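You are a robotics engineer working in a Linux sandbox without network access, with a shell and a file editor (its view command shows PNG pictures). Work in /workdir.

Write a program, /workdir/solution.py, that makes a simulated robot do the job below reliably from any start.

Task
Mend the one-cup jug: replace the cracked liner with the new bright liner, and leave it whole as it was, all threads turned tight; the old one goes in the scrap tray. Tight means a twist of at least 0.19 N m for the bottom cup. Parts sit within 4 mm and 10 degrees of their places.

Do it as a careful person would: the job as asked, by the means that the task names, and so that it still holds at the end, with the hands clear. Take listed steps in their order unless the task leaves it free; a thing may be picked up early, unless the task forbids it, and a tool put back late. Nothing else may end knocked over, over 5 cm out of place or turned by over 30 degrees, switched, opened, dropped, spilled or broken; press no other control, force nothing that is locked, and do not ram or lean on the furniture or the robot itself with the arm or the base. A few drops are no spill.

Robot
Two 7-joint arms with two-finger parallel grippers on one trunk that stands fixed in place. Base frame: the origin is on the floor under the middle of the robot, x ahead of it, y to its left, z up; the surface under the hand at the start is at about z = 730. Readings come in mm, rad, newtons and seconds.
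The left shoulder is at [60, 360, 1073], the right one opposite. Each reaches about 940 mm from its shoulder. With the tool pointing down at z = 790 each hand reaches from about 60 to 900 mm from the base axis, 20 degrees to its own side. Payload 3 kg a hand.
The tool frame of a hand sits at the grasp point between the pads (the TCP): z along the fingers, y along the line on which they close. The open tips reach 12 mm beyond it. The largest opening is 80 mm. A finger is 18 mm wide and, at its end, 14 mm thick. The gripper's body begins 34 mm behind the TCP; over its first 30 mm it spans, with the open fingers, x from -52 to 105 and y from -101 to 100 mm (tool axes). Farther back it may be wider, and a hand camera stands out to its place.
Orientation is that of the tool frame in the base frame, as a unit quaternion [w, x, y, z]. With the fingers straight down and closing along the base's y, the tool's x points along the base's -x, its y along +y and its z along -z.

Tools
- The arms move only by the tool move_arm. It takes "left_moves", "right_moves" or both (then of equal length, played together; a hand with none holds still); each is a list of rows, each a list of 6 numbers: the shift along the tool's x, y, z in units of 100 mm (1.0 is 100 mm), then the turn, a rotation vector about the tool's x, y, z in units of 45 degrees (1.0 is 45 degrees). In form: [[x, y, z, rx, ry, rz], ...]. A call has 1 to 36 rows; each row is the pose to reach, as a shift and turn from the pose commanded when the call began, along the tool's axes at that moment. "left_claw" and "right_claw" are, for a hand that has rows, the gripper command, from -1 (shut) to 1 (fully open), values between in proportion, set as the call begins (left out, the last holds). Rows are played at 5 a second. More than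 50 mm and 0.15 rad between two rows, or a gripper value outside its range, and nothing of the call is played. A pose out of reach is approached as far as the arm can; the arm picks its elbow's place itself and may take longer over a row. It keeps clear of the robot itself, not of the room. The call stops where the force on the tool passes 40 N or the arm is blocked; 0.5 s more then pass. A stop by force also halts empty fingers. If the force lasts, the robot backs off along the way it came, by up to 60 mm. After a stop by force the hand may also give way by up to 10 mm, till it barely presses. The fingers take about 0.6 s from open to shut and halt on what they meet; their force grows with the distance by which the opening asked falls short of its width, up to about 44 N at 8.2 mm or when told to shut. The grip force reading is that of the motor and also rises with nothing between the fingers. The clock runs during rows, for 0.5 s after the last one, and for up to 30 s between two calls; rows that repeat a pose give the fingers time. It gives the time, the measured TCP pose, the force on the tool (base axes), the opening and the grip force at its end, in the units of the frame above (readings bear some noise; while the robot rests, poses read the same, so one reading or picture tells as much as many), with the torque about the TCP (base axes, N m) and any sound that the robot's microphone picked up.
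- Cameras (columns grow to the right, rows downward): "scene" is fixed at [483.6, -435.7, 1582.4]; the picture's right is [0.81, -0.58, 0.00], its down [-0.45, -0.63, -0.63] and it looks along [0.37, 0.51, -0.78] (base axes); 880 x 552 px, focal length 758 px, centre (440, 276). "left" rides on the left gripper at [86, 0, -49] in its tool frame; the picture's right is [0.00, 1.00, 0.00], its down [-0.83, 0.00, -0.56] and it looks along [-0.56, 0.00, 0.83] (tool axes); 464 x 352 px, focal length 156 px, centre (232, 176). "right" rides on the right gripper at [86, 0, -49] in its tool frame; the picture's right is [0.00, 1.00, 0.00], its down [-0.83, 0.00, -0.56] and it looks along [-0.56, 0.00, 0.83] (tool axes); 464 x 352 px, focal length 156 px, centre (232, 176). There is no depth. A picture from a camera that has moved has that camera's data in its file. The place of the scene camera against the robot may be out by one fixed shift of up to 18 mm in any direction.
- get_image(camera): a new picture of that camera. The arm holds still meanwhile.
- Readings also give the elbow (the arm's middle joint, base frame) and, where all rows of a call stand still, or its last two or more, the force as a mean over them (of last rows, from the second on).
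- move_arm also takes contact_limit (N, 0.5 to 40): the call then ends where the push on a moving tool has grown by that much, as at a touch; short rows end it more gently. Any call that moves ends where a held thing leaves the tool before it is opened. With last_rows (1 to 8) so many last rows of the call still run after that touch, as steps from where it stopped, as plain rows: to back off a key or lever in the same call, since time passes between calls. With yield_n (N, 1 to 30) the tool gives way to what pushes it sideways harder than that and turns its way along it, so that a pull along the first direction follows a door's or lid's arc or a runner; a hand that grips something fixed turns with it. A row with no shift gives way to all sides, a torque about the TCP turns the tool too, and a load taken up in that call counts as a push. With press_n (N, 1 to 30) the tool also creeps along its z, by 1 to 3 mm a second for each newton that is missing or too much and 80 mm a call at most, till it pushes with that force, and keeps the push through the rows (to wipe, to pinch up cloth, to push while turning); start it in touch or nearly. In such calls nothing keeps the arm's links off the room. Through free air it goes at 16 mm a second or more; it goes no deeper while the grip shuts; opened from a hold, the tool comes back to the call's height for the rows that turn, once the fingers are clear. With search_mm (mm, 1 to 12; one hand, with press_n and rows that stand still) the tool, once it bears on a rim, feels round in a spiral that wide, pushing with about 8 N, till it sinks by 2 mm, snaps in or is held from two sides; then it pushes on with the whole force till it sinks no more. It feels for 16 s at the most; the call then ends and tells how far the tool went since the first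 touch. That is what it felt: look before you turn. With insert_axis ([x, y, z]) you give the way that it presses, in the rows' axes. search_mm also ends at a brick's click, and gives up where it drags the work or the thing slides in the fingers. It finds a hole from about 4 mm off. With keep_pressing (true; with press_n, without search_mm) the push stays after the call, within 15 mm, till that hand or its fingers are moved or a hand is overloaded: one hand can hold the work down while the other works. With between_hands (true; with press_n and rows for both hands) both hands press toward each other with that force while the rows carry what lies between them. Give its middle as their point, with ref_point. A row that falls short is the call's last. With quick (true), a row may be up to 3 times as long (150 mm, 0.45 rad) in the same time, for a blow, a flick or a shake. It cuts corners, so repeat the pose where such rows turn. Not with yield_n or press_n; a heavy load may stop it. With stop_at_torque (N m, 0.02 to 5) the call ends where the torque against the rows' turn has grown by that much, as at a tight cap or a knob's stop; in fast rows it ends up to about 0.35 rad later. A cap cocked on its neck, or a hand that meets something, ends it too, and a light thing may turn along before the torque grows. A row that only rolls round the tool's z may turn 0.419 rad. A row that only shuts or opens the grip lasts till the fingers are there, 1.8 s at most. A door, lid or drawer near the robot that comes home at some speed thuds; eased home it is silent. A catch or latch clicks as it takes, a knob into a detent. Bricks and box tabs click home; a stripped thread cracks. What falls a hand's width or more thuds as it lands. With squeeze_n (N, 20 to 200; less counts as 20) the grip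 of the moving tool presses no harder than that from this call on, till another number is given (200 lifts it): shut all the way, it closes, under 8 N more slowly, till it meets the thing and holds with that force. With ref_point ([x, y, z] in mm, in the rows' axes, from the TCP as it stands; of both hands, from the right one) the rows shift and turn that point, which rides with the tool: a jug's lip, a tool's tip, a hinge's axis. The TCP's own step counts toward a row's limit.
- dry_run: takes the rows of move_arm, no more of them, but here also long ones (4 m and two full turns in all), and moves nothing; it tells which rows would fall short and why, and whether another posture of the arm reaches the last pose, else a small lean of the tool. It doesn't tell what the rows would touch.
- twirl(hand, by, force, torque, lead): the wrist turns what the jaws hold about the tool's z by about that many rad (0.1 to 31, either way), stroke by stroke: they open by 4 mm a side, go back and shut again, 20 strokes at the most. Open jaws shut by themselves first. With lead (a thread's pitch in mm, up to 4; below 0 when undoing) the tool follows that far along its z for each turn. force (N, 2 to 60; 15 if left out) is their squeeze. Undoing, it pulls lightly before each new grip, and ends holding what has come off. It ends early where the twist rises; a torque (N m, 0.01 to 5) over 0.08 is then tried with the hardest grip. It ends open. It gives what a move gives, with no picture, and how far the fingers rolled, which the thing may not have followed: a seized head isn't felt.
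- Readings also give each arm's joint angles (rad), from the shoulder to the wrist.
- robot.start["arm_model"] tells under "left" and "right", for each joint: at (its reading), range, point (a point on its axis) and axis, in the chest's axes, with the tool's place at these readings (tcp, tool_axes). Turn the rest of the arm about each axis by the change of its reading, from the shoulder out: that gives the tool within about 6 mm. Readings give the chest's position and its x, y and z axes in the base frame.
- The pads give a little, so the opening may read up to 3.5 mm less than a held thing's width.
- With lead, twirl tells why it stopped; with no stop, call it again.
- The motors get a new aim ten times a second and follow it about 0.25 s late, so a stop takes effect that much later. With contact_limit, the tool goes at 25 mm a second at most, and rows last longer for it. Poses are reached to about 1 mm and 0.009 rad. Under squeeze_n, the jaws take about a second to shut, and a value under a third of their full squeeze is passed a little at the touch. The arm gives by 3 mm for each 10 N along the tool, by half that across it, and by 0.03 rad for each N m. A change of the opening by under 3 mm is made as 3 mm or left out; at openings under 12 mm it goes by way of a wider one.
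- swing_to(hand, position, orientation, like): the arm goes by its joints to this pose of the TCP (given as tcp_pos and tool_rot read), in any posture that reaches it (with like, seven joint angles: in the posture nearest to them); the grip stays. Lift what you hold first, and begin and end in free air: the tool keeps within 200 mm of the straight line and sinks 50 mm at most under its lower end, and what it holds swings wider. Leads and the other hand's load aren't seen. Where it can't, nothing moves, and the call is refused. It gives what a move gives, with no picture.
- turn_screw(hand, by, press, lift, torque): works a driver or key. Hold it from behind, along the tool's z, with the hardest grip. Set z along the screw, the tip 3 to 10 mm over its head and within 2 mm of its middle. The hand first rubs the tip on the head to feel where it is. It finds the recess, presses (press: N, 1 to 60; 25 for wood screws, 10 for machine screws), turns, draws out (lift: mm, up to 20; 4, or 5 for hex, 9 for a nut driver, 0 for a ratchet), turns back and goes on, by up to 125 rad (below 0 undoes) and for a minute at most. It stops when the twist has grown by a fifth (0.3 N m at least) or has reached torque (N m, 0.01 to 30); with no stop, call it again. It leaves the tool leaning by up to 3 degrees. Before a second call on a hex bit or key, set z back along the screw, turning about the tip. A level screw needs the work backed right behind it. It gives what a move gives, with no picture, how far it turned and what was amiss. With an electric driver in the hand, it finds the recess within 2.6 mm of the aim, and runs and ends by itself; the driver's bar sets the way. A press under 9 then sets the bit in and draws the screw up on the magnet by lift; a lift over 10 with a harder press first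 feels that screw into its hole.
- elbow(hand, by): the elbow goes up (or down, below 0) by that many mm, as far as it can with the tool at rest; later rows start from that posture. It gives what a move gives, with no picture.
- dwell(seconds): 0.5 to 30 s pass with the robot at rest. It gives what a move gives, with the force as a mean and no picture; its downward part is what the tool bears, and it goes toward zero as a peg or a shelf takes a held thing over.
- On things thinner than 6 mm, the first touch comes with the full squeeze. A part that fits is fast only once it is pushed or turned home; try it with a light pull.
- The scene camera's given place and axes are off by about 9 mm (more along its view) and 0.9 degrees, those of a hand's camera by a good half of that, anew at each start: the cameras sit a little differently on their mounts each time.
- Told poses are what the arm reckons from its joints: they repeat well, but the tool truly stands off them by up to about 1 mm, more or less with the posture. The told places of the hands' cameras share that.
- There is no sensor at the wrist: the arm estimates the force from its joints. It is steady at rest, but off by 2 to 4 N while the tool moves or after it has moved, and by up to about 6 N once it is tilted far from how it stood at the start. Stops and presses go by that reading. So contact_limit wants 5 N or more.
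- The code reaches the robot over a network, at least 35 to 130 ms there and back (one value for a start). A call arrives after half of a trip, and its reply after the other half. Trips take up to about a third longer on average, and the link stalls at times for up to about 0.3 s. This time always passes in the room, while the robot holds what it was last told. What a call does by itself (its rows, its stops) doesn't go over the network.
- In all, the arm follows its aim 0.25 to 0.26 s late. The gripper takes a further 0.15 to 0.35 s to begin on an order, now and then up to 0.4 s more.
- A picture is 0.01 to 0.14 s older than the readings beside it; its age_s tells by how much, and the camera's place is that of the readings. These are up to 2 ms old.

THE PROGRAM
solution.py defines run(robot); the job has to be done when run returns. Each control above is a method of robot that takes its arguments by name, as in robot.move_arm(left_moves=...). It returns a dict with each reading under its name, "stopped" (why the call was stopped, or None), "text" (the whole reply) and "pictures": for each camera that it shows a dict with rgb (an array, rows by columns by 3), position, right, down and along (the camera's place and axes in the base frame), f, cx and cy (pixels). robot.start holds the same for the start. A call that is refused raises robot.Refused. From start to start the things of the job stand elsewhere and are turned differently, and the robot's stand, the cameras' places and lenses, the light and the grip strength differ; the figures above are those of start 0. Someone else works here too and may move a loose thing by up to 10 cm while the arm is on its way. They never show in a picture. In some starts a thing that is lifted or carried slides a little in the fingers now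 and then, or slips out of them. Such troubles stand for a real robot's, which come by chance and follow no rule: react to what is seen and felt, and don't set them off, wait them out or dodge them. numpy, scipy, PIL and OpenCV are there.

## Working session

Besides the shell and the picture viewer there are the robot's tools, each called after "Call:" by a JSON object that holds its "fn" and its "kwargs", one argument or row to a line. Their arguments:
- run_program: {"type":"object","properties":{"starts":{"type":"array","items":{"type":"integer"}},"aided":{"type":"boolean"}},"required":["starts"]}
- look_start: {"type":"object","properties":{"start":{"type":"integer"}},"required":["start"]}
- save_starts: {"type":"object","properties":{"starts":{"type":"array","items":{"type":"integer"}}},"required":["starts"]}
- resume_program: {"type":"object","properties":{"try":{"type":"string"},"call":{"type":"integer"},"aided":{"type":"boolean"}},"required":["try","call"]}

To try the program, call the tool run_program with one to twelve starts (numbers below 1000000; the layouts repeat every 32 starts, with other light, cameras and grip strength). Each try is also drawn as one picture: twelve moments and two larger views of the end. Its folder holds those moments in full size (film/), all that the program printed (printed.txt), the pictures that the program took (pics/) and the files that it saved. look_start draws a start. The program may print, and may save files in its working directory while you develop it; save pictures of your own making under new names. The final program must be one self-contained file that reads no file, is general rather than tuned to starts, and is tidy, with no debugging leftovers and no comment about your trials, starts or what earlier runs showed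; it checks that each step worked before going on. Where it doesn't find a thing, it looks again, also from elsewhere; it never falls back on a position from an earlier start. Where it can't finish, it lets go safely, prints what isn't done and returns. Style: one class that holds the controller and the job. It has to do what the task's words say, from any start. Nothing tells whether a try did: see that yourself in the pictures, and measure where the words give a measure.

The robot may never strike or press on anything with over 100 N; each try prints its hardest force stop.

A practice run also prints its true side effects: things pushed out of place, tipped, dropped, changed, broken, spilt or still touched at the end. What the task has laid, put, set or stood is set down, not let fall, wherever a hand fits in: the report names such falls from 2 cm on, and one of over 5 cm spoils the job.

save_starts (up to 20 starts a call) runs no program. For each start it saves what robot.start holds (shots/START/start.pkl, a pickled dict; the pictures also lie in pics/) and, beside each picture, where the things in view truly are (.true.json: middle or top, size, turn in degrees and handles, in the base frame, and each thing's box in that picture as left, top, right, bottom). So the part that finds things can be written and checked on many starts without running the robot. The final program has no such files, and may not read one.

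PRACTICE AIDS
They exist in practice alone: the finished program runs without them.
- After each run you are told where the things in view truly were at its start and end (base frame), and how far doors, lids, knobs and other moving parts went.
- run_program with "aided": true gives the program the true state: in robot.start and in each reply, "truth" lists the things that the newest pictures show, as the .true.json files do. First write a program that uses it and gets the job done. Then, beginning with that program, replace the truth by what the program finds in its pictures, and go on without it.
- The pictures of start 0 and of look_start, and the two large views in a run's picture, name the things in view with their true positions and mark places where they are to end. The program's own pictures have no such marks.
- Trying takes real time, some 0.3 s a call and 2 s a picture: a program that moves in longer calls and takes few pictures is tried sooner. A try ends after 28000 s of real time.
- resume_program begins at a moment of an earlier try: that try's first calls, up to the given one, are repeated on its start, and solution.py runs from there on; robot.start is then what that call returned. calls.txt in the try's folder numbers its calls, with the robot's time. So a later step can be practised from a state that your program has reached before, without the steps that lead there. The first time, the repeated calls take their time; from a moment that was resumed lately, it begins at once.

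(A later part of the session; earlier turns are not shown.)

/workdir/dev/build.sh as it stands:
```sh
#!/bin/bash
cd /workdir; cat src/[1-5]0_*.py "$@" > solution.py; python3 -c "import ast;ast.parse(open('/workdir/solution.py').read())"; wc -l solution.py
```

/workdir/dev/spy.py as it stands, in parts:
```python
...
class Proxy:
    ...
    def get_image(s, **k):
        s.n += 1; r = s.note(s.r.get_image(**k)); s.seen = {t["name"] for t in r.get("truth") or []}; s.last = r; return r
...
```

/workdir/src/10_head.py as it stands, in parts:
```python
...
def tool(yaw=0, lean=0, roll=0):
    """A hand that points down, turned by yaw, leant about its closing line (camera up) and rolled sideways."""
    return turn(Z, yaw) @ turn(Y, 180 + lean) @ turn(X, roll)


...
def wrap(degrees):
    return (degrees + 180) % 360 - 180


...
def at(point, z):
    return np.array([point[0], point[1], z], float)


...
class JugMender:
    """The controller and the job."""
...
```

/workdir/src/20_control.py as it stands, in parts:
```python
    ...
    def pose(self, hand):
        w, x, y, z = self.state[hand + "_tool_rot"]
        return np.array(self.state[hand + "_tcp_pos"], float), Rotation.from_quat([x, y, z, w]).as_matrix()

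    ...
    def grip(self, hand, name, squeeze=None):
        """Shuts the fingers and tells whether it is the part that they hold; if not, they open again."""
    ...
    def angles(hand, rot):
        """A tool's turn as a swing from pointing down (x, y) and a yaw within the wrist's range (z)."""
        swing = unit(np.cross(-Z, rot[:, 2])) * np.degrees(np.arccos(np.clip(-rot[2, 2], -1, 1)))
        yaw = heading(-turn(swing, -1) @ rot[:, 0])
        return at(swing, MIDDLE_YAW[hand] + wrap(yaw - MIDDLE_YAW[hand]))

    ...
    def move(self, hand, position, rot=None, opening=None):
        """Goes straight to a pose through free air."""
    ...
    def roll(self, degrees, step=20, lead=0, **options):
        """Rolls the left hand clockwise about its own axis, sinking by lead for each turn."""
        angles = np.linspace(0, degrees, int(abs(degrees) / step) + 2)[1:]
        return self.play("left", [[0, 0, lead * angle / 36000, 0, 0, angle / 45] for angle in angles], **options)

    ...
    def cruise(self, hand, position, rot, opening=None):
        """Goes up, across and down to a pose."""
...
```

Call:
{"fn": "run_program", "kwargs": {
  "starts": [108,110,112,115,121,100,101,102,103,105,106,107]
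}}

```text
start 108: the program ran to its end; ended at 421 s after 266 calls; force stops 0; side effects: none; picture: runs/048_start108/film.png
truly, at the start (base frame, mm): one-cup jug middle [758.0, 59.0, 802.0], turned -90.0 degrees; bright liner middle [861.0, -9.0, 799.0], turned 165.0 degrees; bottom cup middle [758.0, 80.0, 885.0], turned -90.0 degrees; scrap top [620.0, -156.0, 734.0], turned -72.0 degrees; scrap tray middle [620.0, -156.0, 747.0], turned -72.0 degrees
truly, at the end (base frame, mm): one-cup jug middle [758.0, 58.0, 802.0], turned -90.0 degrees; bottom cup middle [758.0, 79.0, 885.0], turned -87.0 degrees; cracked liner middle [614.0, -157.0, 758.0], turned 18.0 degrees; scrap top [620.0, -156.0, 734.0], turned -72.0 degrees; scrap tray middle [620.0, -156.0, 747.0], turned -72.0 degrees; pump bellows middle [708.0, 525.0, 744.0], turned -90.0 degrees
The jug is mended.

start 110: the program ran to its end; ended at 438 s after 285 calls; force stops 0; side effects: none; picture: runs/048_start110/film.png
truly, at the start (base frame, mm): one-cup jug middle [758.0, 59.0, 802.0], turned -90.0 degrees; bright liner middle [841.0, 102.0, 799.0], turned -19.0 degrees; bottom cup middle [758.0, 80.0, 885.0], turned -90.0 degrees; scrap top [720.0, -194.0, 734.0], turned -74.0 degrees
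truly, at the end (base frame, mm): one-cup jug middle [759.0, 59.0, 802.0], turned -90.0 degrees; bottom cup middle [759.0, 80.0, 885.0], turned -88.0 degrees; cracked liner middle [720.0, -193.0, 758.0], turned 17.0 degrees; scrap top [720.0, -194.0, 734.0], turned -74.0 degrees; scrap tray middle [720.0, -194.0, 747.0], turned -74.0 degrees
Setback: the cap is not where it was.
The jug is mended.

start 112: the program ran to its end; ended at 419 s after 260 calls; force stops 0; side effects: none; picture: runs/048_start112/film.png
truly, at the start (base frame, mm): one-cup jug middle [808.0, 109.0, 802.0], turned -90.0 degrees; bright liner middle [906.0, 241.0, 799.0], turned 45.0 degrees; bottom cup middle [808.0, 130.0, 885.0], turned -90.0 degrees; scrap top [773.0, -68.0, 734.0], turned -87.0 degrees; scrap tray middle [773.0, -68.0, 747.0], turned -87.0 degrees
truly, at the end (base frame, mm): one-cup jug middle [808.0, 108.0, 802.0], turned -89.0 degrees; bottom cup middle [808.0, 129.0, 885.0], turned -87.0 degrees; cracked liner middle [780.0, -67.0, 758.0], turned 3.0 degrees; scrap top [773.0, -68.0, 734.0], turned -87.0 degrees
The jug is mended.

start 115: the program ran to its end; ended at 419 s after 262 calls; force stops 0; side effects: none; picture: runs/048_start115/film.png
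truly, at the start (base frame, mm): one-cup jug middle [708.0, 10.0, 802.0], turned -90.0 degrees; bright liner middle [791.0, 33.0, 799.0], turned -41.0 degrees; bottom cup middle [708.0, 30.0, 885.0], turned -90.0 degrees; scrap top [585.0, -232.0, 734.0], turned -95.0 degrees; scrap tray middle [585.0, -232.0, 747.0], turned -95.0 degrees
truly, at the end (base frame, mm): one-cup jug middle [709.0, 9.0, 802.0], turned -90.0 degrees; bottom cup middle [709.0, 29.0, 885.0], turned -88.0 degrees; cracked liner middle [599.0, -233.0, 758.0], turned -6.0 degrees; scrap top [585.0, -232.0, 734.0], turned -95.0 degrees; scrap tray middle [585.0, -232.0, 747.0], turned -95.0 degrees; pump bellows middle [658.0, 475.0, 744.0], turned -90.0 degrees; pump spring middle [733.0, 470.0, 743.0], turned -90.0 degrees
The jug is mended.

start 121: the program ran to its end; ended at 440 s after 274 calls; force stops 0; side effects: none; picture: runs/048_start121/film.png
truly, at the start (base frame, mm): one-cup jug middle [708.0, 9.0, 802.0], turned -90.0 degrees; bright liner middle [812.0, 47.0, 799.0], turned -57.0 degrees; bottom cup middle [708.0, 30.0, 885.0], turned -90.0 degrees; scrap top [562.0, -104.0, 734.0], turned -76.0 degrees; scrap tray middle [562.0, -104.0, 747.0], turned -76.0 degrees; pump bellows middle [658.0, 475.0, 744.0], turned -90.0 degrees; pump spring middle [733.0, 470.0, 743.0], turned -90.0 degrees; press cap middle [813.0, 450.0, 737.0], turned -90.0 degrees
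truly, at the end (base frame, mm): one-cup jug middle [709.0, 10.0, 802.0], turned -90.0 degrees; bottom cup middle [709.0, 30.0, 885.0], turned -89.0 degrees; cracked liner middle [555.0, -105.0, 758.0], turned 15.0 degrees; scrap top [562.0, -104.0, 734.0], turned -76.0 degrees; scrap tray middle [562.0, -104.0, 747.0], turned -76.0 degrees
The jug is mended.

start 100: the program ran to its end; ended at 425 s after 257 calls; force stops 0; side effects: none; picture: runs/048_start100/film.png
truly, at the start (base frame, mm): one-cup jug middle [758.0, 109.0, 802.0], turned -90.0 degrees; bright liner middle [692.0, 275.0, 799.0], turned -22.0 degrees; bottom cup middle [758.0, 130.0, 885.0], turned -90.0 degrees; scrap top [701.0, -106.0, 734.0], turned -104.0 degrees; scrap tray middle [701.0, -106.0, 747.0], turned -104.0 degrees; pump bellows middle [708.0, 575.0, 744.0], turned -90.0 degrees; pump spring middle [783.0, 570.0, 743.0], turned -90.0 degrees
truly, at the end (base frame, mm): one-cup jug middle [758.0, 109.0, 802.0], turned -90.0 degrees; bottom cup middle [758.0, 130.0, 885.0], turned -89.0 degrees; cracked liner middle [711.0, -110.0, 758.0], turned -15.0 degrees; scrap top [701.0, -106.0, 734.0], turned -104.0 degrees
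The jug is mended.

start 101: the program ran to its end; ended at 449 s after 290 calls; force stops 0; side effects: none; picture: runs/048_start101/film.png
truly, at the start (base frame, mm): one-cup jug middle [708.0, 9.0, 802.0], turned -90.0 degrees; bright liner middle [728.0, 177.0, 799.0], turned -113.0 degrees; bottom cup middle [708.0, 30.0, 885.0], turned -90.0 degrees; scrap top [793.0, -204.0, 734.0], turned -84.0 degrees; scrap tray middle [793.0, -204.0, 747.0], turned -84.0 degrees
truly, at the end (base frame, mm): one-cup jug middle [708.0, 9.0, 802.0], turned -90.0 degrees; bottom cup middle [708.0, 29.0, 885.0], turned -87.0 degrees; cracked liner middle [814.0, -201.0, 758.0], turned 6.0 degrees; scrap top [790.0, -204.0, 734.0], turned -84.0 degrees
Setback: the pad slipped out of the fingers.
The jug is mended.

start 102: the program ran to its end; ended at 429 s after 261 calls; force stops 0; side effects: none; picture: runs/048_start102/film.png
truly, at the start (base frame, mm): one-cup jug middle [758.0, 160.0, 802.0], turned -90.0 degrees; bright liner middle [751.0, 320.0, 799.0], turned 67.0 degrees; bottom cup middle [758.0, 180.0, 885.0], turned -90.0 degrees; scrap top [780.0, -55.0, 734.0], turned -115.0 degrees; scrap tray middle [780.0, -55.0, 747.0], turned -115.0 degrees
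truly, at the end (base frame, mm): one-cup jug middle [758.0, 159.0, 802.0], turned -89.0 degrees; bottom cup middle [758.0, 179.0, 885.0], turned -86.0 degrees; cracked liner middle [781.0, -58.0, 758.0], turned -24.0 degrees; scrap top [780.0, -55.0, 734.0], turned -115.0 degrees
The jug is mended.

start 103: the program ran to its end; ended at 424 s after 265 calls; force stops 0; side effects: none; picture: runs/048_start103/film.png
truly, at the start (base frame, mm): one-cup jug middle [758.0, 10.0, 802.0], turned -90.0 degrees; bright liner middle [788.0, 198.0, 799.0], turned -34.0 degrees; bottom cup middle [758.0, 30.0, 885.0], turned -90.0 degrees; scrap top [804.0, -252.0, 734.0], turned -120.0 degrees; scrap tray middle [804.0, -252.0, 747.0], turned -120.0 degrees
truly, at the end (base frame, mm): one-cup jug middle [759.0, 8.0, 802.0], turned -89.0 degrees; bottom cup middle [758.0, 29.0, 885.0], turned -87.0 degrees; cracked liner middle [799.0, -248.0, 758.0], turned -30.0 degrees; scrap top [804.0, -252.0, 734.0], turned -120.0 degrees
The jug is mended.

start 105: the program ran to its end; ended at 415 s after 262 calls; force stops 0; side effects: none; picture: runs/048_start105/film.png
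truly, at the start (base frame, mm): one-cup jug middle [758.0, 60.0, 802.0], turned -90.0 degrees; bright liner middle [829.0, 299.0, 799.0], turned -83.0 degrees; bottom cup middle [758.0, 80.0, 885.0], turned -90.0 degrees; scrap top [647.0, -170.0, 734.0], turned -121.0 degrees; scrap tray middle [647.0, -170.0, 747.0], turned -121.0 degrees
truly, at the end (base frame, mm): one-cup jug middle [759.0, 59.0, 802.0], turned -90.0 degrees; bottom cup middle [759.0, 80.0, 885.0], turned -87.0 degrees; cracked liner middle [650.0, -169.0, 758.0], turned -33.0 degrees; scrap top [647.0, -170.0, 734.0], turned -121.0 degrees; scrap tray middle [647.0, -170.0, 747.0], turned -121.0 degrees; pump bellows middle [708.0, 525.0, 744.0], turned -90.0 degrees
The jug is mended.

start 106: the program ran to its end; ended at 411 s after 257 calls; force stops 0; side effects: none; picture: runs/048_start106/film.png
truly, at the start (base frame, mm): one-cup jug middle [708.0, 110.0, 802.0], turned -90.0 degrees; bright liner middle [725.0, 274.0, 799.0], turned -92.0 degrees; bottom cup middle [708.0, 130.0, 885.0], turned -90.0 degrees; scrap top [664.0, -108.0, 734.0], turned -108.0 degrees; scrap tray middle [664.0, -108.0, 747.0], turned -108.0 degrees
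truly, at the end (base frame, mm): one-cup jug middle [709.0, 109.0, 802.0], turned -89.0 degrees; bottom cup middle [709.0, 130.0, 885.0], turned -81.0 degrees; cracked liner middle [690.0, -115.0, 757.0], turned -16.0 degrees; scrap top [664.0, -108.0, 734.0], turned -108.0 degrees; scrap tray middle [664.0, -108.0, 747.0], turned -108.0 degrees
The jug is mended.

start 107: the program ran to its end; ended at 413 s after 257 calls; force stops 0; side effects: none; picture: runs/048_start107/film.png
truly, at the start (base frame, mm): one-cup jug middle [708.0, 109.0, 802.0], turned -90.0 degrees; bright liner middle [665.0, 284.0, 799.0], turned -60.0 degrees; bottom cup middle [708.0, 130.0, 885.0], turned -90.0 degrees; scrap top [715.0, -98.0, 734.0], turned -96.0 degrees; pump bellows middle [658.0, 575.0, 744.0], turned -90.0 degrees; scrap tray middle [715.0, -98.0, 747.0], turned -96.0 degrees; pump spring middle [733.0, 570.0, 743.0], turned -90.0 degrees; press cap middle [813.0, 550.0, 737.0], turned -90.0 degrees
truly, at the end (base frame, mm): one-cup jug middle [708.0, 108.0, 802.0], turned -90.0 degrees; bottom cup middle [708.0, 129.0, 885.0], turned -88.0 degrees; cracked liner middle [719.0, -97.0, 758.0], turned -7.0 degrees; scrap top [715.0, -98.0, 734.0], turned -96.0 degrees; pump bellows middle [658.0, 575.0, 744.0], turned -90.0 degrees
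The jug is mended.
```

View /workdir/runs/048_start106/film.png

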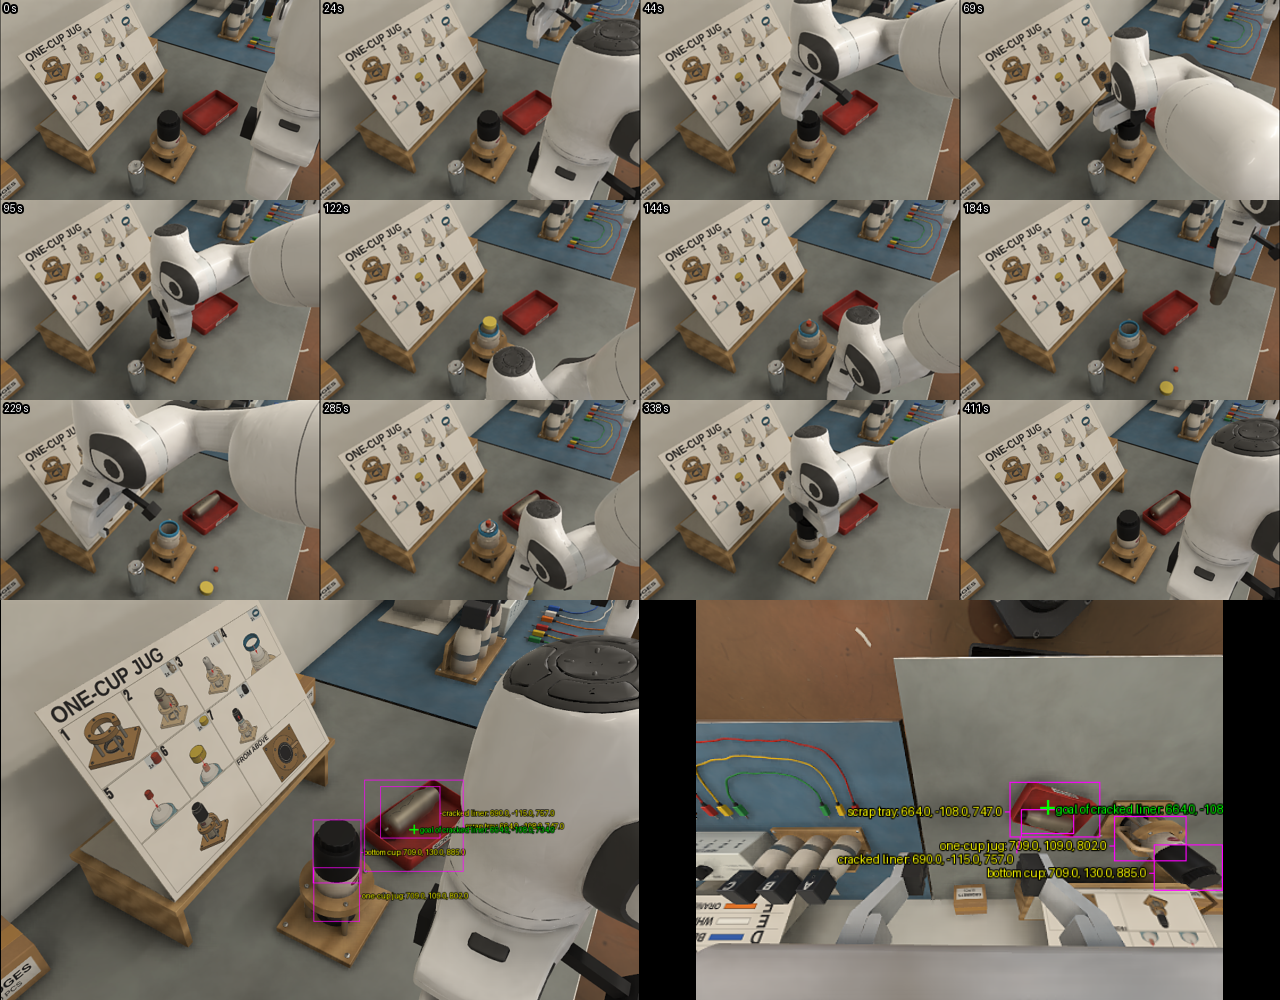

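```bash
cd /workdir; ls runs/048_start106; tail -42 runs/048_start106/calls.txt | cut -c1-220; cat runs/048_start106/printed.txt
```

```text
calls.txt
film
film.png
pics
printed.txt
solution.py
216 327.2 s move_arm
217 328.1 s move_arm
218 329.9 s move_arm
219 331.5 s move_arm
220 332.4 s move_arm
221 333.6 s move_arm
222 334.6 s move_arm
223 334.7 s get_image
224 335.7 s move_arm
225 337.1 s move_arm
226 338.2 s move_arm
227 339.8 s move_arm
228 345.6 s move_arm
229 346.9 s move_arm
230 350.1 s move_arm
231 351.1 s move_arm
232 352.7 s move_arm
233 362.4 s move_arm
234 363.8 s move_arm
235 367.2 s move_arm
236 368.2 s move_arm
237 369.9 s move_arm
238 375.8 s move_arm
239 377.4 s move_arm
240 380.8 s move_arm
241 381.7 s move_arm
242 383.3 s move_arm
243 386.6 s move_arm
244 388.1 s move_arm
245 390.1 s move_arm
246 391.1 s move_arm
247 392.7 s move_arm
248 394.8 s move_arm
249 396.3 s move_arm
250 398.4 s move_arm
251 400.2 s move_arm
252 401.6 s move_arm
253 403.0 s move_arm
254 403.1 s get_image
255 407.7 s move_arm
256 407.8 s get_image
257 410.6 s move_arm
The jug is mended.
```

```bash
cd /workdir; cat > dev/e19.py <<'EOF'

def run(robot):
    s = JugMender(robot)
    def tru():
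        r = robot.get_image(camera="scene"); t = {x["name"]: x for x in r["truth"]}
        r = robot.get_image(camera="right"); t.update({x["name"]: x for x in r["truth"]})
        return t
    t = tru(); s.jug = at(t["bottom cup"]["centre"], 0)
    s.things["cup"] = at(s.jug, 884.5), UPRIGHT
    s.cruise("left", at(s.jug, 965), tool(0), 80)
    s.move("left", at(s.jug, 889.5), tool(0))
    s.grip("left", "cup", 30)
    print("tz0", s.state["left_torque"])
    for k in range(24):
        s.roll(2.5, 1.5)
        t = tru() if k % 2 == 1 else None
        print(k, "yaw %.1f" % s.angles("left", s.pose("left")[1])[2], s.state["left_torque"][2], t and (t["one-cup jug"]["yaw"], t["bottom cup"]["yaw"]))
        if abs(s.state["left_torque"][2]) > 0.9: break
EOF
dev/build.sh dev/e19.py
```

```text
1062 solution.py
```

Call:
{"fn": "resume_program", "kwargs": {
  "try": "048_start106",
  "call": 257,
  "aided": true
}}

```text
start 106: the program ran to its end; ended at 433 s after 37 calls; force stops 0; side effects: rw cup is still touched; picture: runs/049_start106/film.png
truly, at the start (base frame, mm): one-cup jug middle [708.0, 110.0, 802.0], turned -90.0 degrees; bright liner middle [725.0, 274.0, 799.0], turned -92.0 degrees; bottom cup middle [708.0, 130.0, 885.0], turned -90.0 degrees; scrap top [664.0, -108.0, 734.0], turned -108.0 degrees; scrap tray middle [664.0, -108.0, 747.0], turned -108.0 degrees
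truly, at the end (base frame, mm): one-cup jug middle [699.0, 112.0, 802.0], turned -119.0 degrees; bright liner middle [710.0, 129.0, 823.0], turned -148.0 degrees; bottom cup middle [709.0, 130.0, 885.0], turned -117.0 degrees; cracked liner middle [690.0, -115.0, 757.0], turned -16.0 degrees; scrap top [664.0, -108.0, 734.0], turned -108.0 degrees; leaflet middle [965.0, 82.0, 973.0], turned -91.0 degrees; scrap tray middle [664.0, -108.0, 747.0], turned -108.0 degrees
tz0 [0.28, 0.26, 0.05]
0 yaw -2.7 -0.1 None
1 yaw -5.2 0.12 (-94.0, -86.0)
2 yaw -7.5 0.12 None
3 yaw -10.2 -0.08 (-99.0, -91.0)
4 yaw -12.4 0.09 None
5 yaw -15.1 0.22 (-104.0, -96.0)
6 yaw -17.4 0.14 None
7 yaw -20.0 0.22 (-109.0, -101.0)
8 yaw -22.4 0.0 None
9 yaw -25.0 0.13 (-114.0, -106.0)
10 yaw -27.8 0.0 None
11 yaw -29.5 0.41 (-119.0, -110.0)
12 yaw -32.0 0.38 None
13 yaw -34.8 0.28 (-119.0, -116.0)
14 yaw -36.1 0.83 None
15 yaw -38.4 1.11 (-119.0, -117.0)
```

```bash
cd /workdir; grep -l "torque" dev/*.py | tr '\n' ' '; echo; for d in runs/0[0-2]*; do if grep -q "torque" $d/solution.py 2>/dev/null; then echo $d $(wc -l < $d/printed.txt); fi; done | head -40; grep -h "rel yaw" runs/*/printed.txt | awk '{print $3}' | sort -n | uniq -c | tr '\n' ';'
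```

```text
dev/base.py dev/e12.py dev/e13.py dev/e14.py dev/e15.py dev/e16.py dev/e19.py dev/p1.py 
runs/003_start0 61
runs/004_start0 44
runs/005_start0 60
runs/006_start0 50
runs/007_start0 14
runs/008_start0 56
runs/009_start0 8
runs/009_start1 8
runs/009_start3 8
runs/009_start4 8
runs/009_start5 8
runs/009_start6 8
runs/010_start1 46
runs/011_start1 24
runs/012_start0 15
runs/013_start1 5
runs/013_start10 5
runs/013_start3 5
runs/013_start5 5
runs/013_start8 5
runs/014_start1 27
runs/015_start1 52
runs/016_start1 44
runs/017_start1 34
runs/018_start1 26
runs/019_start1 14
runs/020_start1 34
runs/021_start1 43
runs/022_start1 38
runs/023_start0 12
runs/023_start2 27
runs/023_start4 27
runs/023_start6 28
runs/024_start0 33
runs/024_start4 32
runs/025_start10 27
runs/025_start11 36
runs/025_start12 32
runs/025_start13 38
runs/025_start14 34
      1 -42.0;      2 -5.0;      2 -4.0;      2 -1.0;      6 0.0;      8 1.0;     11 2.0;      5 3.0;      2 4.0;      1 6.0;      1 57.0;      1 72.0;      1 164.0;      1 173.0;      2 174.0;      1 175.0;      2 176.0;      2 177.0;      1 179.0;      1 181.0;      4 182.0;      4 183.0;      2 184.0;      1 186.0;      1 194.0;      1 234.0;
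```

```bash
cd /workdir; for e in e14 e15 e16; do echo "=== $e"; cat dev/$e.py | cut -c1-200; done | head -120; for d in 014_start1 015_start1 016_start1 017_start1 018_start1; do echo "== $d"; cut -c1-200 runs/$d/printed.txt | head -60; done
```

```text
=== e14
def run(robot):
    b=B(robot); h='left'
    log=b.log; b.log=lambda *a:None
    J=np.array([708.,30.])
    def st(tag,hh,*names):
        r=b.s; b.pic(hh); print(tag,r['t'],r[hh+'_tcp_pos'],r[hh+'_width'],r[hh+'_grip_force'],r[hh+'_ft_force'],r[hh+'_torque'][2],(r['stopped'] or '')[:200],b.extra(r)); 
        for n in names: t=b.truth.get(n); print('     ',n,t and (t['centre'],t['yaw'],t['tilt']))
    b.fine(h,[706,29.5,945],DOWN); b.go(h,[706,29.5,934],DOWN,step=1,contact_limit=6); st('a',h,'bottom cup','centring ring')
    b.go(h,[707.3,30,932],DOWN,step=1,contact_limit=6); st('b',h,'bottom cup','centring ring')
    b.go(h,[707.3,30,915],DOWN,step=1,contact_limit=6); st('c',h,'bottom cup','centring ring')
    print(b.s['left joints allow a turn about the tool\'s z of'] if 'left joints allow a turn about the tool\'s z of' in b.s else b.s.keys())
    for k in range(3):
        r=b.note(robot.twirl(hand=h,by=22,force=20,lead=3,torque=0.25)); st('tw',h,'bottom cup','one-cup jug'); print(r[h+'_tool_rot'])
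        if r['stopped']: break
=== e15
def run(robot):
    b=B(robot); h='left'
    log=b.log; b.log=lambda *a:None
    J=np.array([708.,30.])
    def st(tag):
        r=b.s; b.pic('right'); b.pic('scene'); p,R=b.pose(h)
        print(tag,round(np.degrees(np.arctan2(R[1,1],R[0,1])),1),r[h+'_width'],r[h+'_grip_force'],r[h+'_torque'][2],(r['stopped'] or '')[:50],[l for l in b.extra(r) if 'sound' in l or 'crack' in l],b.
    p,R=b.pose(h); b.go(h,[*J,919],DOWN); st('o'); b.grip(h,0,n=3,squeeze_n=200); st('g')
    a=0
    for d in [3]*4+[-3]*4+[-3]*16+[-6]*8:
        a+=d; b.go(h,[*J,919],rz(a)@DOWN,hold=2); st(a)
=== e16
def run(robot):
    b=B(robot); h='left'
    log=b.log; b.log=lambda *a:None
    J=np.array([707.5,29.5])
    def st(tag):
        r=b.s; b.pic('right'); b.pic('scene'); p,R=b.pose(h); c=b.truth['bottom cup']; j=b.truth['one-cup jug']
        print(tag,p[2],r[h+'_width'],r[h+'_torque'][2],(r['stopped'] or '')[:30],[l for l in b.extra(r) if 'sound' in l or 'crack' in l],c['yaw'],j['yaw'],c['yaw']-j['yaw'],c['centre'][2])
    r=b.note(robot.twirl(hand=h,by=14.5,force=20,lead=3,torque=0.25)); st('tw'); print(b.extra(r),r['left_joint angles'],r['left_tool_rot'])
    b.grip(h,76); q=b.s['left_joint angles'][6]
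    k=[k for k in b.s if 'allow' in k][0]; print(b.s[k])
    a=-(-b.s[k][1]-0.4); n=12
    b.note(robot.move_arm(left_moves=[[0,0,0,0,0,a*i/n/(np.pi/4)] for i in range(1,n+1)])); print(b.s[k],b.s['left_joint angles'])
    p,R0=b.pose(h); b.go(h,[*J,918],R0); b.grip(h,0,n=3,squeeze_n=200); st('g')
    a=0
    for d in [-10]*3+[-4]*30:
        a+=d; b.go(h,[*J,918],rz(a)@R0,hold=2); st(a)
        if b.s[h+'_torque'][2]>1: break
    for k in range(3):
        b.go(h,[*J,918],rz(a+2*k+2)@R0,hold=2); st('back')
== 014_start1
== light 57.0 4 [707.0, 30.0, 868.0] 0
took left t 176.3 [706.7, 29.9, 874.0] [0.0, -0.001, 1.0, 0.0] F [-0.3, 0.8, 0.6] T [0.1, 0.01, 0.04] w 57.4 g 2.8 stop None []
15 1.6 57.4 3.0 -1.5 [706.0, 30.0, 882.0] [58.0, 58.0, 11.0] 6.9 0 
45 1.4 57.0 0.4 -2.0 [707.0, 30.0, 893.0] [58.0, 58.0, 11.0] 14.2 0 stopped in row 5 (left hand): the held thing left the tool; 
45 1.7 57.0 0.1 -1.5 [706.0, 31.0, 868.0] [58.0, 58.0, 11.0] 51.5 0 
== light 56.3 4 [706.0, 31.0, 868.0] 0
took left t 189.3 [706.1, 31.2, 874.4] [-0.001, 0.004, 1.0, 0.0] F [-1.0, 0.4, -0.8] T [0.13, -0.07, -0.05] w 57.3 g 5.9 stop None []
15 1.5 57.3 6.2 -1.7 [706.0, 30.0, 883.0] [58.0, 58.0, 11.0] 6.5 0 
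45 1.4 56.2 0.9 -1.5 [706.0, 31.0, 896.0] [58.0, 58.0, 11.0] 9.6 0 stopped in row 5 (left hand): the held thing left the tool; 
45 1.6 56.2 0.2 0.0 [706.0, 30.0, 904.0] [58.0, 58.0, 11.0] 15.7 0 
70 2.4 55.8 0.0 -0.9 [706.0, 30.0, 868.0] [58.0, 58.0, 11.0] 76.2 0 
== light 56.3 15 [706.0, 30.0, 868.0] 0
took left t 204.1 [705.5, 30.0, 874.1] [0.0, -0.001, 1.0, 0.0] F [-0.6, 0.2, -1.1] T [-0.1, -0.06, -0.11] w 57.3 g 5.7 stop None []
15 1.6 57.3 5.7 -1.3 [707.0, 30.0, 883.0] [58.0, 58.0, 11.0] 6.6 0 
45 1.1 56.0 0.0 -0.6 [706.0, 30.0, 905.0] [58.0, 58.0, 11.0] 14.0 0 stopped in row 3 (left hand): the held thing left the tool; 
45 1.0 55.8 0.0 0.0 [707.0, 30.0, 868.0] [58.0, 58.0, 11.0] 51.7 0 
== light 55.5 8 [707.0, 30.0, 868.0] 0
took left t 215.9 [707.3, 30.0, 874.9] [-0.001, -0.001, 1.0, 0.004] F [-1.3, 0.1, 0.5] T [-0.04, -0.11, -0.11] w 56.8 g 12.0 stop None []
15 1.6 56.8 12.0 -0.5 [707.0, 30.0, 882.0] [58.0, 58.0, 11.0] 7.3 0 
45 1.2 54.2 0.3 -1.5 [706.0, 30.0, 901.0] [58.0, 58.0, 11.0] 13.5 0 stopped in row 4 (left hand): the held thing left the tool; 
45 1.0 54.1 0.0 -1.1 [707.0, 30.0, 868.0] [58.0, 58.0, 11.0] 51.4 0 
== light 54 8 [707.0, 30.0, 868.0] 0
took left t 228.0 [706.8, 30.4, 875.2] [-0.001, -0.002, 1.0, 0.0] F [-1.4, -0.4, -0.4] T [0.16, -0.11, -0.1] w 56.6 g 20.6 stop None []
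15 1.5 56.6 20.9 -0.7 [707.0, 30.0, 882.0] [58.0, 58.0, 11.0] 7.5 0 
45 1.3 51.8 0.1 -1.0 [707.0, 30.0, 898.0] [58.0, 58.0, 11.0] 15.6 0 stopped in row 4 (left hand): the held thing left the tool; 
45 1.0 54.9 0.1 -0.2 [707.0, 30.0, 868.0] [58.0, 58.0, 11.0] 51.5 0 
    centring ring [707.0, 30.0, 868.0] [58.0, 58.0, 11.0] yaw -67.0 tilt 0 [862.0, 873.0]
== 015_start1
== A 885.3 30
took 177.4 [706.8, 29.7, 885.5] 44.6 26.9 [0.1, 0.3, 0.3] [707.0, 29.0, 823.0] 62.5 0 
10 1.2 [706.8, 29.9, 894.9] 44.6 27.2 [-1.6, 0.5, -1.5] [707.0, 29.0, 833.0] 61.9 0 
    centring ring [707.0, 29.0, 868.0] [58.0, 58.0, 11.0] yaw -64.0 tilt 0 [862.0, 873.0]
30 1.6 [707.3, 29.8, 915.9] 44.6 27.6 [-0.5, 1.2, -2.7] [707.0, 29.0, 854.0] 61.9 1 
    centring ring [707.0, 29.0, 868.0] [58.0, 58.0, 11.0] yaw -64.0 tilt 0 [862.0, 873.0]
30 1.1 [707.1, 30.5, 915.1] 44.6 27.6 [-1.2, 0.3, -1.8] [708.0, 30.0, 853.0] 62.1 0 
    centring ring [707.0, 29.0, 868.0] [58.0, 58.0, 11.0] yaw -64.0 tilt 0 [862.0, 873.0]
2 1.8 [706.3, 30.0, 887.1] 44.6 27.1 [-1.4, 0.2, -0.2] [707.0, 29.0, 825.0] 62.1 0 
    centring ring [707.0, 29.0, 868.0] [58.0, 58.0, 11.0] yaw -64.0 tilt 0 [862.0, 873.0]
== A 887 30
took 190.8 [707.2, 28.7, 887.3] 43.5 24.8 [-0.6, -0.8, -0.7] [707.0, 29.0, 823.0] 64.3 0 
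10 1.2 [707.0, 29.1, 896.3] 43.5 24.7 [-1.2, 0.4, -2.6] [707.0, 29.0, 832.0] 64.3 0 
    centring ring [707.0, 29.0, 868.0] [58.0, 58.0, 11.0] yaw -63.0 tilt 0 [862.0, 873.0]
30 1.7 [706.7, 29.1, 917.2] 43.5 24.6 [-2.2, 1.5, -0.3] [706.0, 29.0, 853.0] 64.2 0 
    centring ring [707.0, 29.0, 868.0] [58.0, 58.0, 11.0] yaw -63.0 tilt 0 [862.0, 873.0]
30 1.0 [707.0, 29.3, 916.8] 43.5 24.2 [-1.6, 0.0, -0.9] [706.0, 29.0, 853.0] 63.8 1 
    centring ring [707.0, 29.0, 868.0] [58.0, 58.0, 11.0] yaw -63.0 tilt 0 [862.0, 873.0]
2 1.9 [707.3, 28.4, 889.6] 43.5 24.6 [-1.5, 1.0, -0.6] [707.0, 28.0, 825.0] 64.6 0 
    centring ring [707.0, 29.0, 868.0] [58.0, 58.0, 11.0] yaw -63.0 tilt 0 [862.0, 873.0]
== A 889 30
took 204.4 [707.0, 29.1, 889.3] 42.1 25.8 [-1.2, 0.2, -0.1] [706.0, 29.0, 823.0] 66.3 0 
10 1.3 [706.7, 28.5, 898.3] 42.1 25.2 [-1.2, 0.7, -1.3] [707.0, 29.0, 832.0] 66.3 1 
    centring ring [706.0, 29.0, 868.0] [58.0, 58.0, 11.0] yaw -63.0 tilt 0 [862.0, 873.0]
30 1.6 [707.3, 29.3, 919.5] 42.1 24.8 [-1.4, -0.7, -2.1] [708.0, 29.0, 853.0] 66.5 1 
    centring ring [707.0, 29.0, 868.0] [58.0, 58.0, 11.0] yaw -63.0 tilt 0 [862.0, 873.0]
30 1.0 [706.8, 29.3, 919.0] 42.1 24.8 [-1.2, -0.5, -1.7] [707.0, 29.0, 853.0] 66.0 1 
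    centring ring [707.0, 29.0, 868.0] [58.0, 58.0, 11.0] yaw -63.0 tilt 0 [862.0, 873.0]
2 1.9 [707.0, 29.8, 891.2] 42.1 25.5 [-1.5, 1.3, -0.3] [706.0, 30.0, 825.0] 66.2 1 
    centring ring [706.0, 29.0, 868.0] [58.0, 58.0, 11.0] yaw -63.0 tilt 0 [862.0, 873.0]
== A 885.3 200
took 217.1 [707.2, 30.7, 885.5] 44.5 41.9 [-0.5, 0.3, -0.7] [707.0, 30.0, 823.0] 62.5 0 
10 1.3 [707.1, 30.9, 895.5] 44.5 41.7 [-1.5, 0.3, -0.8] [707.0, 31.0, 833.0] 62.5 0 
    centring ring [707.0, 30.0, 868.0] [58.0, 58.0, 11.0] yaw -63.0 tilt 0 [862.0, 873.0]
135 5.0 [706.9, 30.5, 1019.9] 44.5 41.9 [-2.1, 0.0, -1.7] [707.0, 30.0, 957.0] 62.9 0 
    centring ring [707.0, 30.0, 868.0] [58.0, 58.0, 11.0] yaw -63.0 tilt 0 [862.0, 873.0]
135 1.0 [707.4, 31.8, 1020.8] 44.5 41.5 [-2.0, -0.5, -1.3] [707.0, 31.0, 958.0] 62.8 0 
    centring ring [707.0, 30.0, 868.0] [58.0, 58.0, 11.0] yaw -63.0 tilt 0 [862.0, 873.0]
2 5.5 [706.4, 31.0, 886.9] 44.5 41.8 [-1.6, -0.7, -1.8] [706.0, 30.0, 824.0] 62.9 0 
    centring ring [706.0, 30.0, 868.0] [58.0, 58.0, 11.0] yaw -63.0 tilt 0 [862.0, 873.0]
== B 56.3 20 25 200 [706.0, 31.0, 868.0] 0
pre 239.1 [706.5, 31.2, 894.0] 57.3 4.6 [-2.1, 0.4, 0.0] [706.0, 31.0, 887.0] 7.0 1 
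up 1.4 [705.8, 31.1, 919.4] 16.2 0.0 [-0.3, 0.4, -0.9] [703.0, 29.0, 878.0] 41.4 15 stopped in row 4 (left hand): the held thing left the tool; 
up 1.9 [706.0, 31.5, 944.4] 0.0 31.7 [0.6, -0.9, -1.7] [706.0, 31.0, 868.0] 76.4 0 
== B 57 20 15 200 [706.0, 31.0, 868.0] 0
pre 251.9 [706.3, 31.0, 894.4] 57.4 0.8 [-0.4, 0.8, -0.7] [706.0, 31.0, 888.0] 6.4 1 
up 1.4 [705.5, 31.5, 909.3] 0.0 32.1 [-0.8, -0.1, -0.6] [705.0, 31.0, 878.0] 31.3 4 
up 2.0 [706.4, 30.9, 944.7] 0.0 32.5 [0.1, 1.2, -0.2] [705.0, 30.0, 868.0] 76.7 0 
== B 56.3 20 10 20 [705.0, 30.0, 868.0] 0
pre 264.6 [705.0, 30.0, 894.4] 56.3 40.2 [0.4, -0.1, -1.3] [705.0, 30.0, 887.0] 7.4 0 
up 2.2 [704.9, 30.2, 904.4] 56.0 23.0 [-0.2, -0.2, 0.4] [705.0, 30.0, 892.0] 12.4 0 
up 0.8 [705.0, 30.3, 921.5] 46.7 0.0 [-0.4, -0.3, -0.8] [704.0, 29.0, 877.0] 44.5 12 stopped in row 2 (left hand): the held thing left the tool; 
== 016_start1
1.0
a right t 179.7 [519.9, -299.7, 1000.1] [-0.001, 0.708, -0.706, 0.002] F [1.2, -1.7, -0.6] T [0.2, 0.07, -0.04] w 80.0 g 0.0 stop None []
side right t 183.0 [520.2, -200.5, 945.5] [0.499, -0.499, 0.503, 0.499] F [2.5, -0.7, 1.1] T [-0.12, -0.07, 0.14] w 80.0 g 0.2 stop None []
[0.225, 0.382, -0.346, 2.346, 1.538, 1.723, -2.712]
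took 189.5 [707.0, 29.7, 885.4] 45.0 25.4 [-1.0, 0.6, -0.9] 
    cracked liner [707.0, 30.0, 823.0] [47.0, 47.0, 138.0] yaw -62.0 tilt 0 [754.0, 892.0]
up 192.8 [707.4, 30.2, 1011.8] 45.0 24.9 [-0.7, -0.1, -1.4] 
    centring ring [707.0, 30.0, 868.0] [58.0, 58.0, 11.0] yaw -61.0 tilt 0 [862.0, 873.0]
    cracked liner [707.0, 30.0, 949.0] [47.0, 47.0, 138.0] yaw -61.0 tilt 0 [880.0, 1018.0]
over 195.8 [519.9, -59.9, 1011.9] 45.0 24.4 [-1.8, -0.3, -1.4] 
    cracked liner [520.0, -60.0, 949.0] [47.0, 47.0, 138.0] yaw -61.0 tilt 0 [880.0, 1019.0]
in right t 198.8 [519.3, -59.1, 945.2] [-0.5, 0.5, -0.5, -0.5] F [2.2, 1.0, 0.9] T [0.01, -0.02, 0.06] w 80.0 g 0.1 stop None []
grip right t 201.5 [519.4, -59.3, 945.1] [0.499, -0.501, 0.499, 0.501] F [2.6, 2.0, 0.7] T [0.03, -0.02, 0.12] w 45.8 g 26.9 stop None []
handed 206.2 [519.5, -59.5, 944.9] 45.8 27.2 [1.6, 0.3, -0.7] 
    cracked liner [520.0, -60.0, 949.0] [47.0, 47.0, 138.0] yaw -61.0 tilt 0 [880.0, 1018.0]
down 209.4 [600.5, -200.0, 950.0] 45.8 27.4 [0.7, -1.2, -0.3] 
    cracked liner [600.0, -195.0, 950.0] [47.0, 47.0, 138.0] yaw -1.0 tilt 90 [918.0, 982.0]
    scrap tray [738.0, -228.0, 747.0] [190.0, 110.0, 35.0] yaw -108.0 tilt 0 [730.0, 765.0]
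abv 210.8 [737.2, -226.8, 899.6] 45.8 27.2 [-0.3, -1.1, 0.5] 
    cracked liner [738.0, -222.0, 899.0] [47.0, 47.0, 138.0] yaw -18.0 tilt 90 [867.0, 931.0]
set 215.5 [739.1, -228.1, 757.2] 45.8 27.5 [0.2, 0.7, 1.3] stopped in row 12 (right hand): the force on the tool changed by as mu
    cracked liner [741.0, -224.0, 757.0] [47.0, 47.0, 138.0] yaw -18.0 tilt 90 [725.0, 789.0]
left 218.7 [737.8, -226.6, 949.6] 59.8 0.1 [2.5, -2.0, 0.5] 
    cracked liner [741.0, -224.0, 758.0] [47.0, 47.0, 138.0] yaw -18.0 tilt 90 [725.0, 790.0]
    scrap tray [738.0, -228.0, 747.0] [190.0, 110.0, 35.0] yaw -108.0 tilt 0 [730.0, 765.0]
new 228.9 [672.6, 219.0, 855.4] 45.8 27.4 [-1.6, -0.8, 0.1] 
    bright liner [672.0, 218.0, 799.0] [47.0, 47.0, 138.0] yaw -151.0 tilt 0 [730.0, 868.0]
up 232.7 [671.9, 217.6, 1014.6] 45.8 27.5 [-0.8, 0.1, -1.5] 
    bright liner [671.0, 217.0, 958.0] [47.0, 47.0, 138.0] yaw -151.0 tilt 0 [889.0, 1027.0]
over 235.6 [707.7, 29.2, 1011.8] 45.8 27.6 [0.2, 0.1, -2.2] 
    bright liner [707.0, 29.0, 956.0] [47.0, 47.0, 138.0] yaw -151.0 tilt 1 [886.0, 1025.0]
    centring ring [707.0, 30.0, 868.0] [58.0, 58.0, 11.0] yaw -61.0 tilt 0 [862.0, 873.0]
in 238.4 [707.5, 30.8, 960.5] 45.8 27.4 [0.3, 0.6, -0.5] 
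    bright liner [707.0, 30.0, 904.0] [47.0, 47.0, 138.0] yaw -151.0 tilt 0 [835.0, 973.0]
    centring ring [707.0, 30.0, 868.0] [58.0, 58.0, 11.0] yaw -61.0 tilt 0 [862.0, 873.0]
in 242.2 [707.7, 29.1, 885.4] 45.8 27.4 [-1.2, -0.8, 2.8] 
    bright liner [707.0, 29.0, 829.0] [47.0, 47.0, 138.0] yaw -151.0 tilt 1 [760.0, 898.0]
    centring ring [707.0, 29.0, 867.0] [58.0, 58.0, 11.0] yaw -61.0 tilt 0 [862.0, 873.0]
rel 244.1 [707.7, 28.9, 884.0] 59.8 0.0 [-1.9, -0.1, -0.8] 
    bright liner [706.0, 29.0, 823.0] [47.0, 47.0, 138.0] yaw -150.0 tilt 0 [754.0, 892.0]
    centring ring [706.0, 29.0, 868.0] [58.0, 58.0, 11.0] yaw -61.0 tilt 0 [862.0, 873.0]
rel 245.0 [708.4, 30.9, 920.4] 59.8 0.0 [0.6, 0.4, 0.2] 
    bright liner [706.0, 29.0, 823.0] [47.0, 47.0, 138.0] yaw -150.0 tilt 0 [754.0, 892.0]
    centring ring [706.0, 29.0, 868.0] [58.0, 58.0, 11.0] yaw -61.0 tilt 0 [862.0, 873.0]
== 017_start1
centre 251.5 [708.4, 30.0, 885.6] 44.6 19.7 [-0.7, 0.3, -0.9] -0.11 
    bright liner [706.0, 29.0, 823.0] [47.0, 47.0, 138.0] yaw -150.0 tilt 0 [754.0, 892.0]
    centring ring [706.0, 29.0, 868.0] [58.0, 58.0, 11.0] yaw -61.0 tilt 0 [862.0, 873.0]
centre 262.6 [707.8, 29.7, 886.2] 44.5 19.8 [-1.3, 0.1, -0.2] -0.09 
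    bright liner [707.0, 29.0, 823.0] [47.0, 47.0, 138.0] yaw -150.0 tilt 1 [754.0, 893.0]
    centring ring [707.0, 29.0, 868.0] [58.0, 58.0, 11.0] yaw -61.0 tilt 0 [862.0, 873.0]
centred 265.2 [707.9, 30.6, 929.6] 60.5 0.1 [-0.2, -0.1, -1.1] -0.1 
    bright liner [706.0, 29.0, 823.0] [47.0, 47.0, 138.0] yaw -150.0 tilt 0 [754.0, 892.0]
    centring ring [706.0, 29.0, 868.0] [58.0, 58.0, 11.0] yaw -61.0 tilt 0 [862.0, 873.0]
cap 276.6 [497.0, 249.5, 743.6] 13.1 17.1 [0.4, 0.0, -0.6] -0.04 
    tip cap [498.0, 249.0, 737.0] [14.0, 14.0, 12.0] yaw -67.0 tilt 1 [731.0, 743.0]
up 279.9 [496.6, 249.2, 929.7] 13.1 17.7 [-1.5, 0.0, -0.2] -0.03 
    tip cap [497.0, 249.0, 923.0] [14.0, 14.0, 12.0] yaw -68.0 tilt 1 [917.0, 929.0]
over 283.1 [707.4, 30.3, 911.5] 13.1 17.7 [0.1, 0.1, -0.2] 0.0 
    bright liner [706.0, 29.0, 823.0] [47.0, 47.0, 138.0] yaw -150.0 tilt 0 [754.0, 892.0]
    tip cap [708.0, 30.0, 905.0] [14.0, 14.0, 12.0] yaw -68.0 tilt 1 [899.0, 911.0]
down 3 288.2 [706.2, 31.6, 897.2] 13.1 16.8 [-1.5, 0.2, 0.8] -0.15 stopped in row 18 (left hand): the force on the tool changed by as muc
    bright liner [706.0, 30.0, 823.0] [47.0, 47.0, 138.0] yaw -150.0 tilt 1 [754.0, 893.0]
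    tip cap [707.0, 31.0, 890.0] [14.0, 14.0, 12.0] yaw -68.0 tilt 1 [884.0, 897.0]
down 2 293.9 [706.3, 31.0, 896.9] 13.1 17.1 [-1.6, -0.4, 1.3] -0.05 stopped in row 16 (left hand): the force on the tool changed by as muc
    bright liner [706.0, 30.0, 823.0] [47.0, 47.0, 138.0] yaw -150.0 tilt 1 [754.0, 893.0]
    tip cap [707.0, 31.0, 890.0] [14.0, 14.0, 12.0] yaw -68.0 tilt 1 [884.0, 896.0]
down 1 299.8 [706.0, 29.7, 896.9] 13.1 16.6 [-1.6, 0.7, -0.2] 0.01 stopped in row 18 (left hand): the force on the tool changed by as muc
    bright liner [706.0, 29.0, 823.0] [47.0, 47.0, 138.0] yaw -150.0 tilt 0 [754.0, 892.0]
    tip cap [707.0, 29.0, 890.0] [14.0, 14.0, 12.0] yaw -68.0 tilt 1 [884.0, 896.0]
down 0 306.2 [706.2, 29.1, 897.0] 13.1 17.3 [-0.8, -0.5, -1.1] -0.16 stopped in row 18 (left hand): the force on the tool changed by as muc
    bright liner [706.0, 29.0, 823.0] [47.0, 47.0, 138.0] yaw -150.0 tilt 0 [754.0, 892.0]
    tip cap [707.0, 29.0, 890.0] [14.0, 14.0, 12.0] yaw -68.0 tilt 1 [884.0, 896.0]
cap on 313.0 [708.6, 30.6, 929.7] 30.1 0.1 [-0.9, 0.4, -0.6] -0.18 
    bright liner [706.0, 29.0, 823.0] [47.0, 47.0, 138.0] yaw -150.0 tilt 0 [754.0, 892.0]
    tip cap [707.0, 29.0, 890.0] [14.0, 14.0, 12.0] yaw -68.0 tilt 0 [884.0, 896.0]
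    one-cup jug [717.0, 12.0, 802.0] [107.0, 66.0, 120.0] yaw -62.0 tilt 0 [742.0, 862.0]
    bottom cup [431.0, 382.0, 764.0] [66.0, 66.0, 68.0] yaw 89.0 tilt 0 [730.0, 798.0]
    pressure pad [537.0, 379.0, 738.0] [38.0, 38.0, 16.0] yaw -62.0 tilt 0 [730.0, 746.0]
== 018_start1
pad 329.4 [537.0, 379.0, 745.5] 36.2 19.4 [1.0, 1.1, 0.1] -0.05 
      pressure pad [537.0, 379.0, 738.0] -62.0 0
over 336.2 [707.5, 28.9, 916.2] 36.2 19.8 [-1.1, 0.7, -1.1] -0.16 
      pressure pad [707.0, 29.0, 909.0] -97.0 0
      tip cap [707.0, 29.0, 890.0] -68.0 0
down 4 339.7 [706.6, 33.0, 911.4] 36.2 20.4 [-0.9, -0.1, -0.3] 0.02 stopped in row 10 (left hand): the force on the tool changed by as muc
      pressure pad [707.0, 33.0, 904.0] -97.0 0
      tip cap [707.0, 29.0, 890.0] -68.0 0
down 3 344.2 [706.3, 31.3, 910.0] 36.2 19.8 [-0.8, 0.3, 1.1] -0.07 stopped in row 10 (left hand): the force on the tool changed by as muc
      pressure pad [706.0, 31.0, 902.0] -97.0 1
      tip cap [707.0, 29.0, 890.0] -68.0 0
down 2 350.7 [706.3, 31.0, 899.6] 36.2 19.3 [-0.9, 0.6, -0.9] 0.03 stopped in row 21 (left hand): the force on the tool changed by as muc
      pressure pad [706.0, 31.0, 892.0] -97.0 0
      tip cap [707.0, 29.0, 890.0] -68.0 0
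pad on 357.4 [707.4, 30.8, 929.7] 55.0 0.1 [0.5, 0.3, -0.8] -0.17 
      pressure pad [705.0, 28.0, 892.0] -96.0 0
      tip cap [707.0, 29.0, 890.0] -68.0 0
      bright liner [706.0, 29.0, 823.0] -150.0 0
      centring ring [706.0, 29.0, 868.0] -61.0 0
cup 367.2 [430.8, 382.7, 796.5] 51.0 25.2 [0.1, 0.4, 0.5] -0.07 
      bottom cup [431.0, 382.0, 764.0] 89.0 0
over 374.5 [708.0, 30.8, 974.8] 51.0 25.1 [-0.2, 0.0, 0.0] -0.16 
      bottom cup [709.0, 30.0, 943.0] 89.0 0
cup down 379.5 [708.7, 30.1, 939.3] 51.0 24.8 [0.3, 0.1, -0.3] 0.09 stopped in row 22 (left hand): the force on the tool changed by as muc
      bottom cup [709.0, 29.0, 907.0] 89.0 1
      centring ring [706.0, 29.0, 868.0] -61.0 0
```

```bash
cd /workdir; cat > dev/e19.py <<'EOF'

def run(robot):
    s = JugMender(robot)
    def tru():
        r = robot.get_image(camera="right"); t = {x["name"]: x for x in r["truth"]}
        if "one-cup jug" not in t or "bottom cup" not in t:
            r = robot.get_image(camera="scene"); t.update({x["name"]: x for x in r["truth"]})
        return t
    t = tru(); s.jug = at(t["bottom cup"]["centre"], 0)
    s.things["cup"] = at(s.jug, 884.5), UPRIGHT
    s.cruise("left", at(s.jug, 965), tool(-40), 80)
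    s.move("left", at(s.jug, 889.5), tool(-40))
    s.grip("left", "cup", 30)
    def yaw(): return s.angles("left", s.pose("left")[1])[2]
    def sweep(step, count, limit):
        out = []
        for k in range(count):
            s.roll(step, 1.5); tz = s.state["left_torque"][2]
            if k % 3 == 2 or abs(tz) > limit:
                t = tru(); out.append("%.2f(j%d r%d)" % (tz, t["one-cup jug"]["yaw"], wrap(t["bottom cup"]["yaw"] - t["one-cup jug"]["yaw"])))
            else: out.append("%.2f" % tz)
            if abs(tz) > limit: break
        print(step, " ".join(out))
    for rep in range(2):
        s.roll(-15 if rep == 0 else -42, 5); sweep(-2, 33, 0.9)
        s.roll(45, 5); sweep(2, 50, 0.65)
EOF
dev/build.sh dev/e19.py
```

```text
1070 solution.py
```

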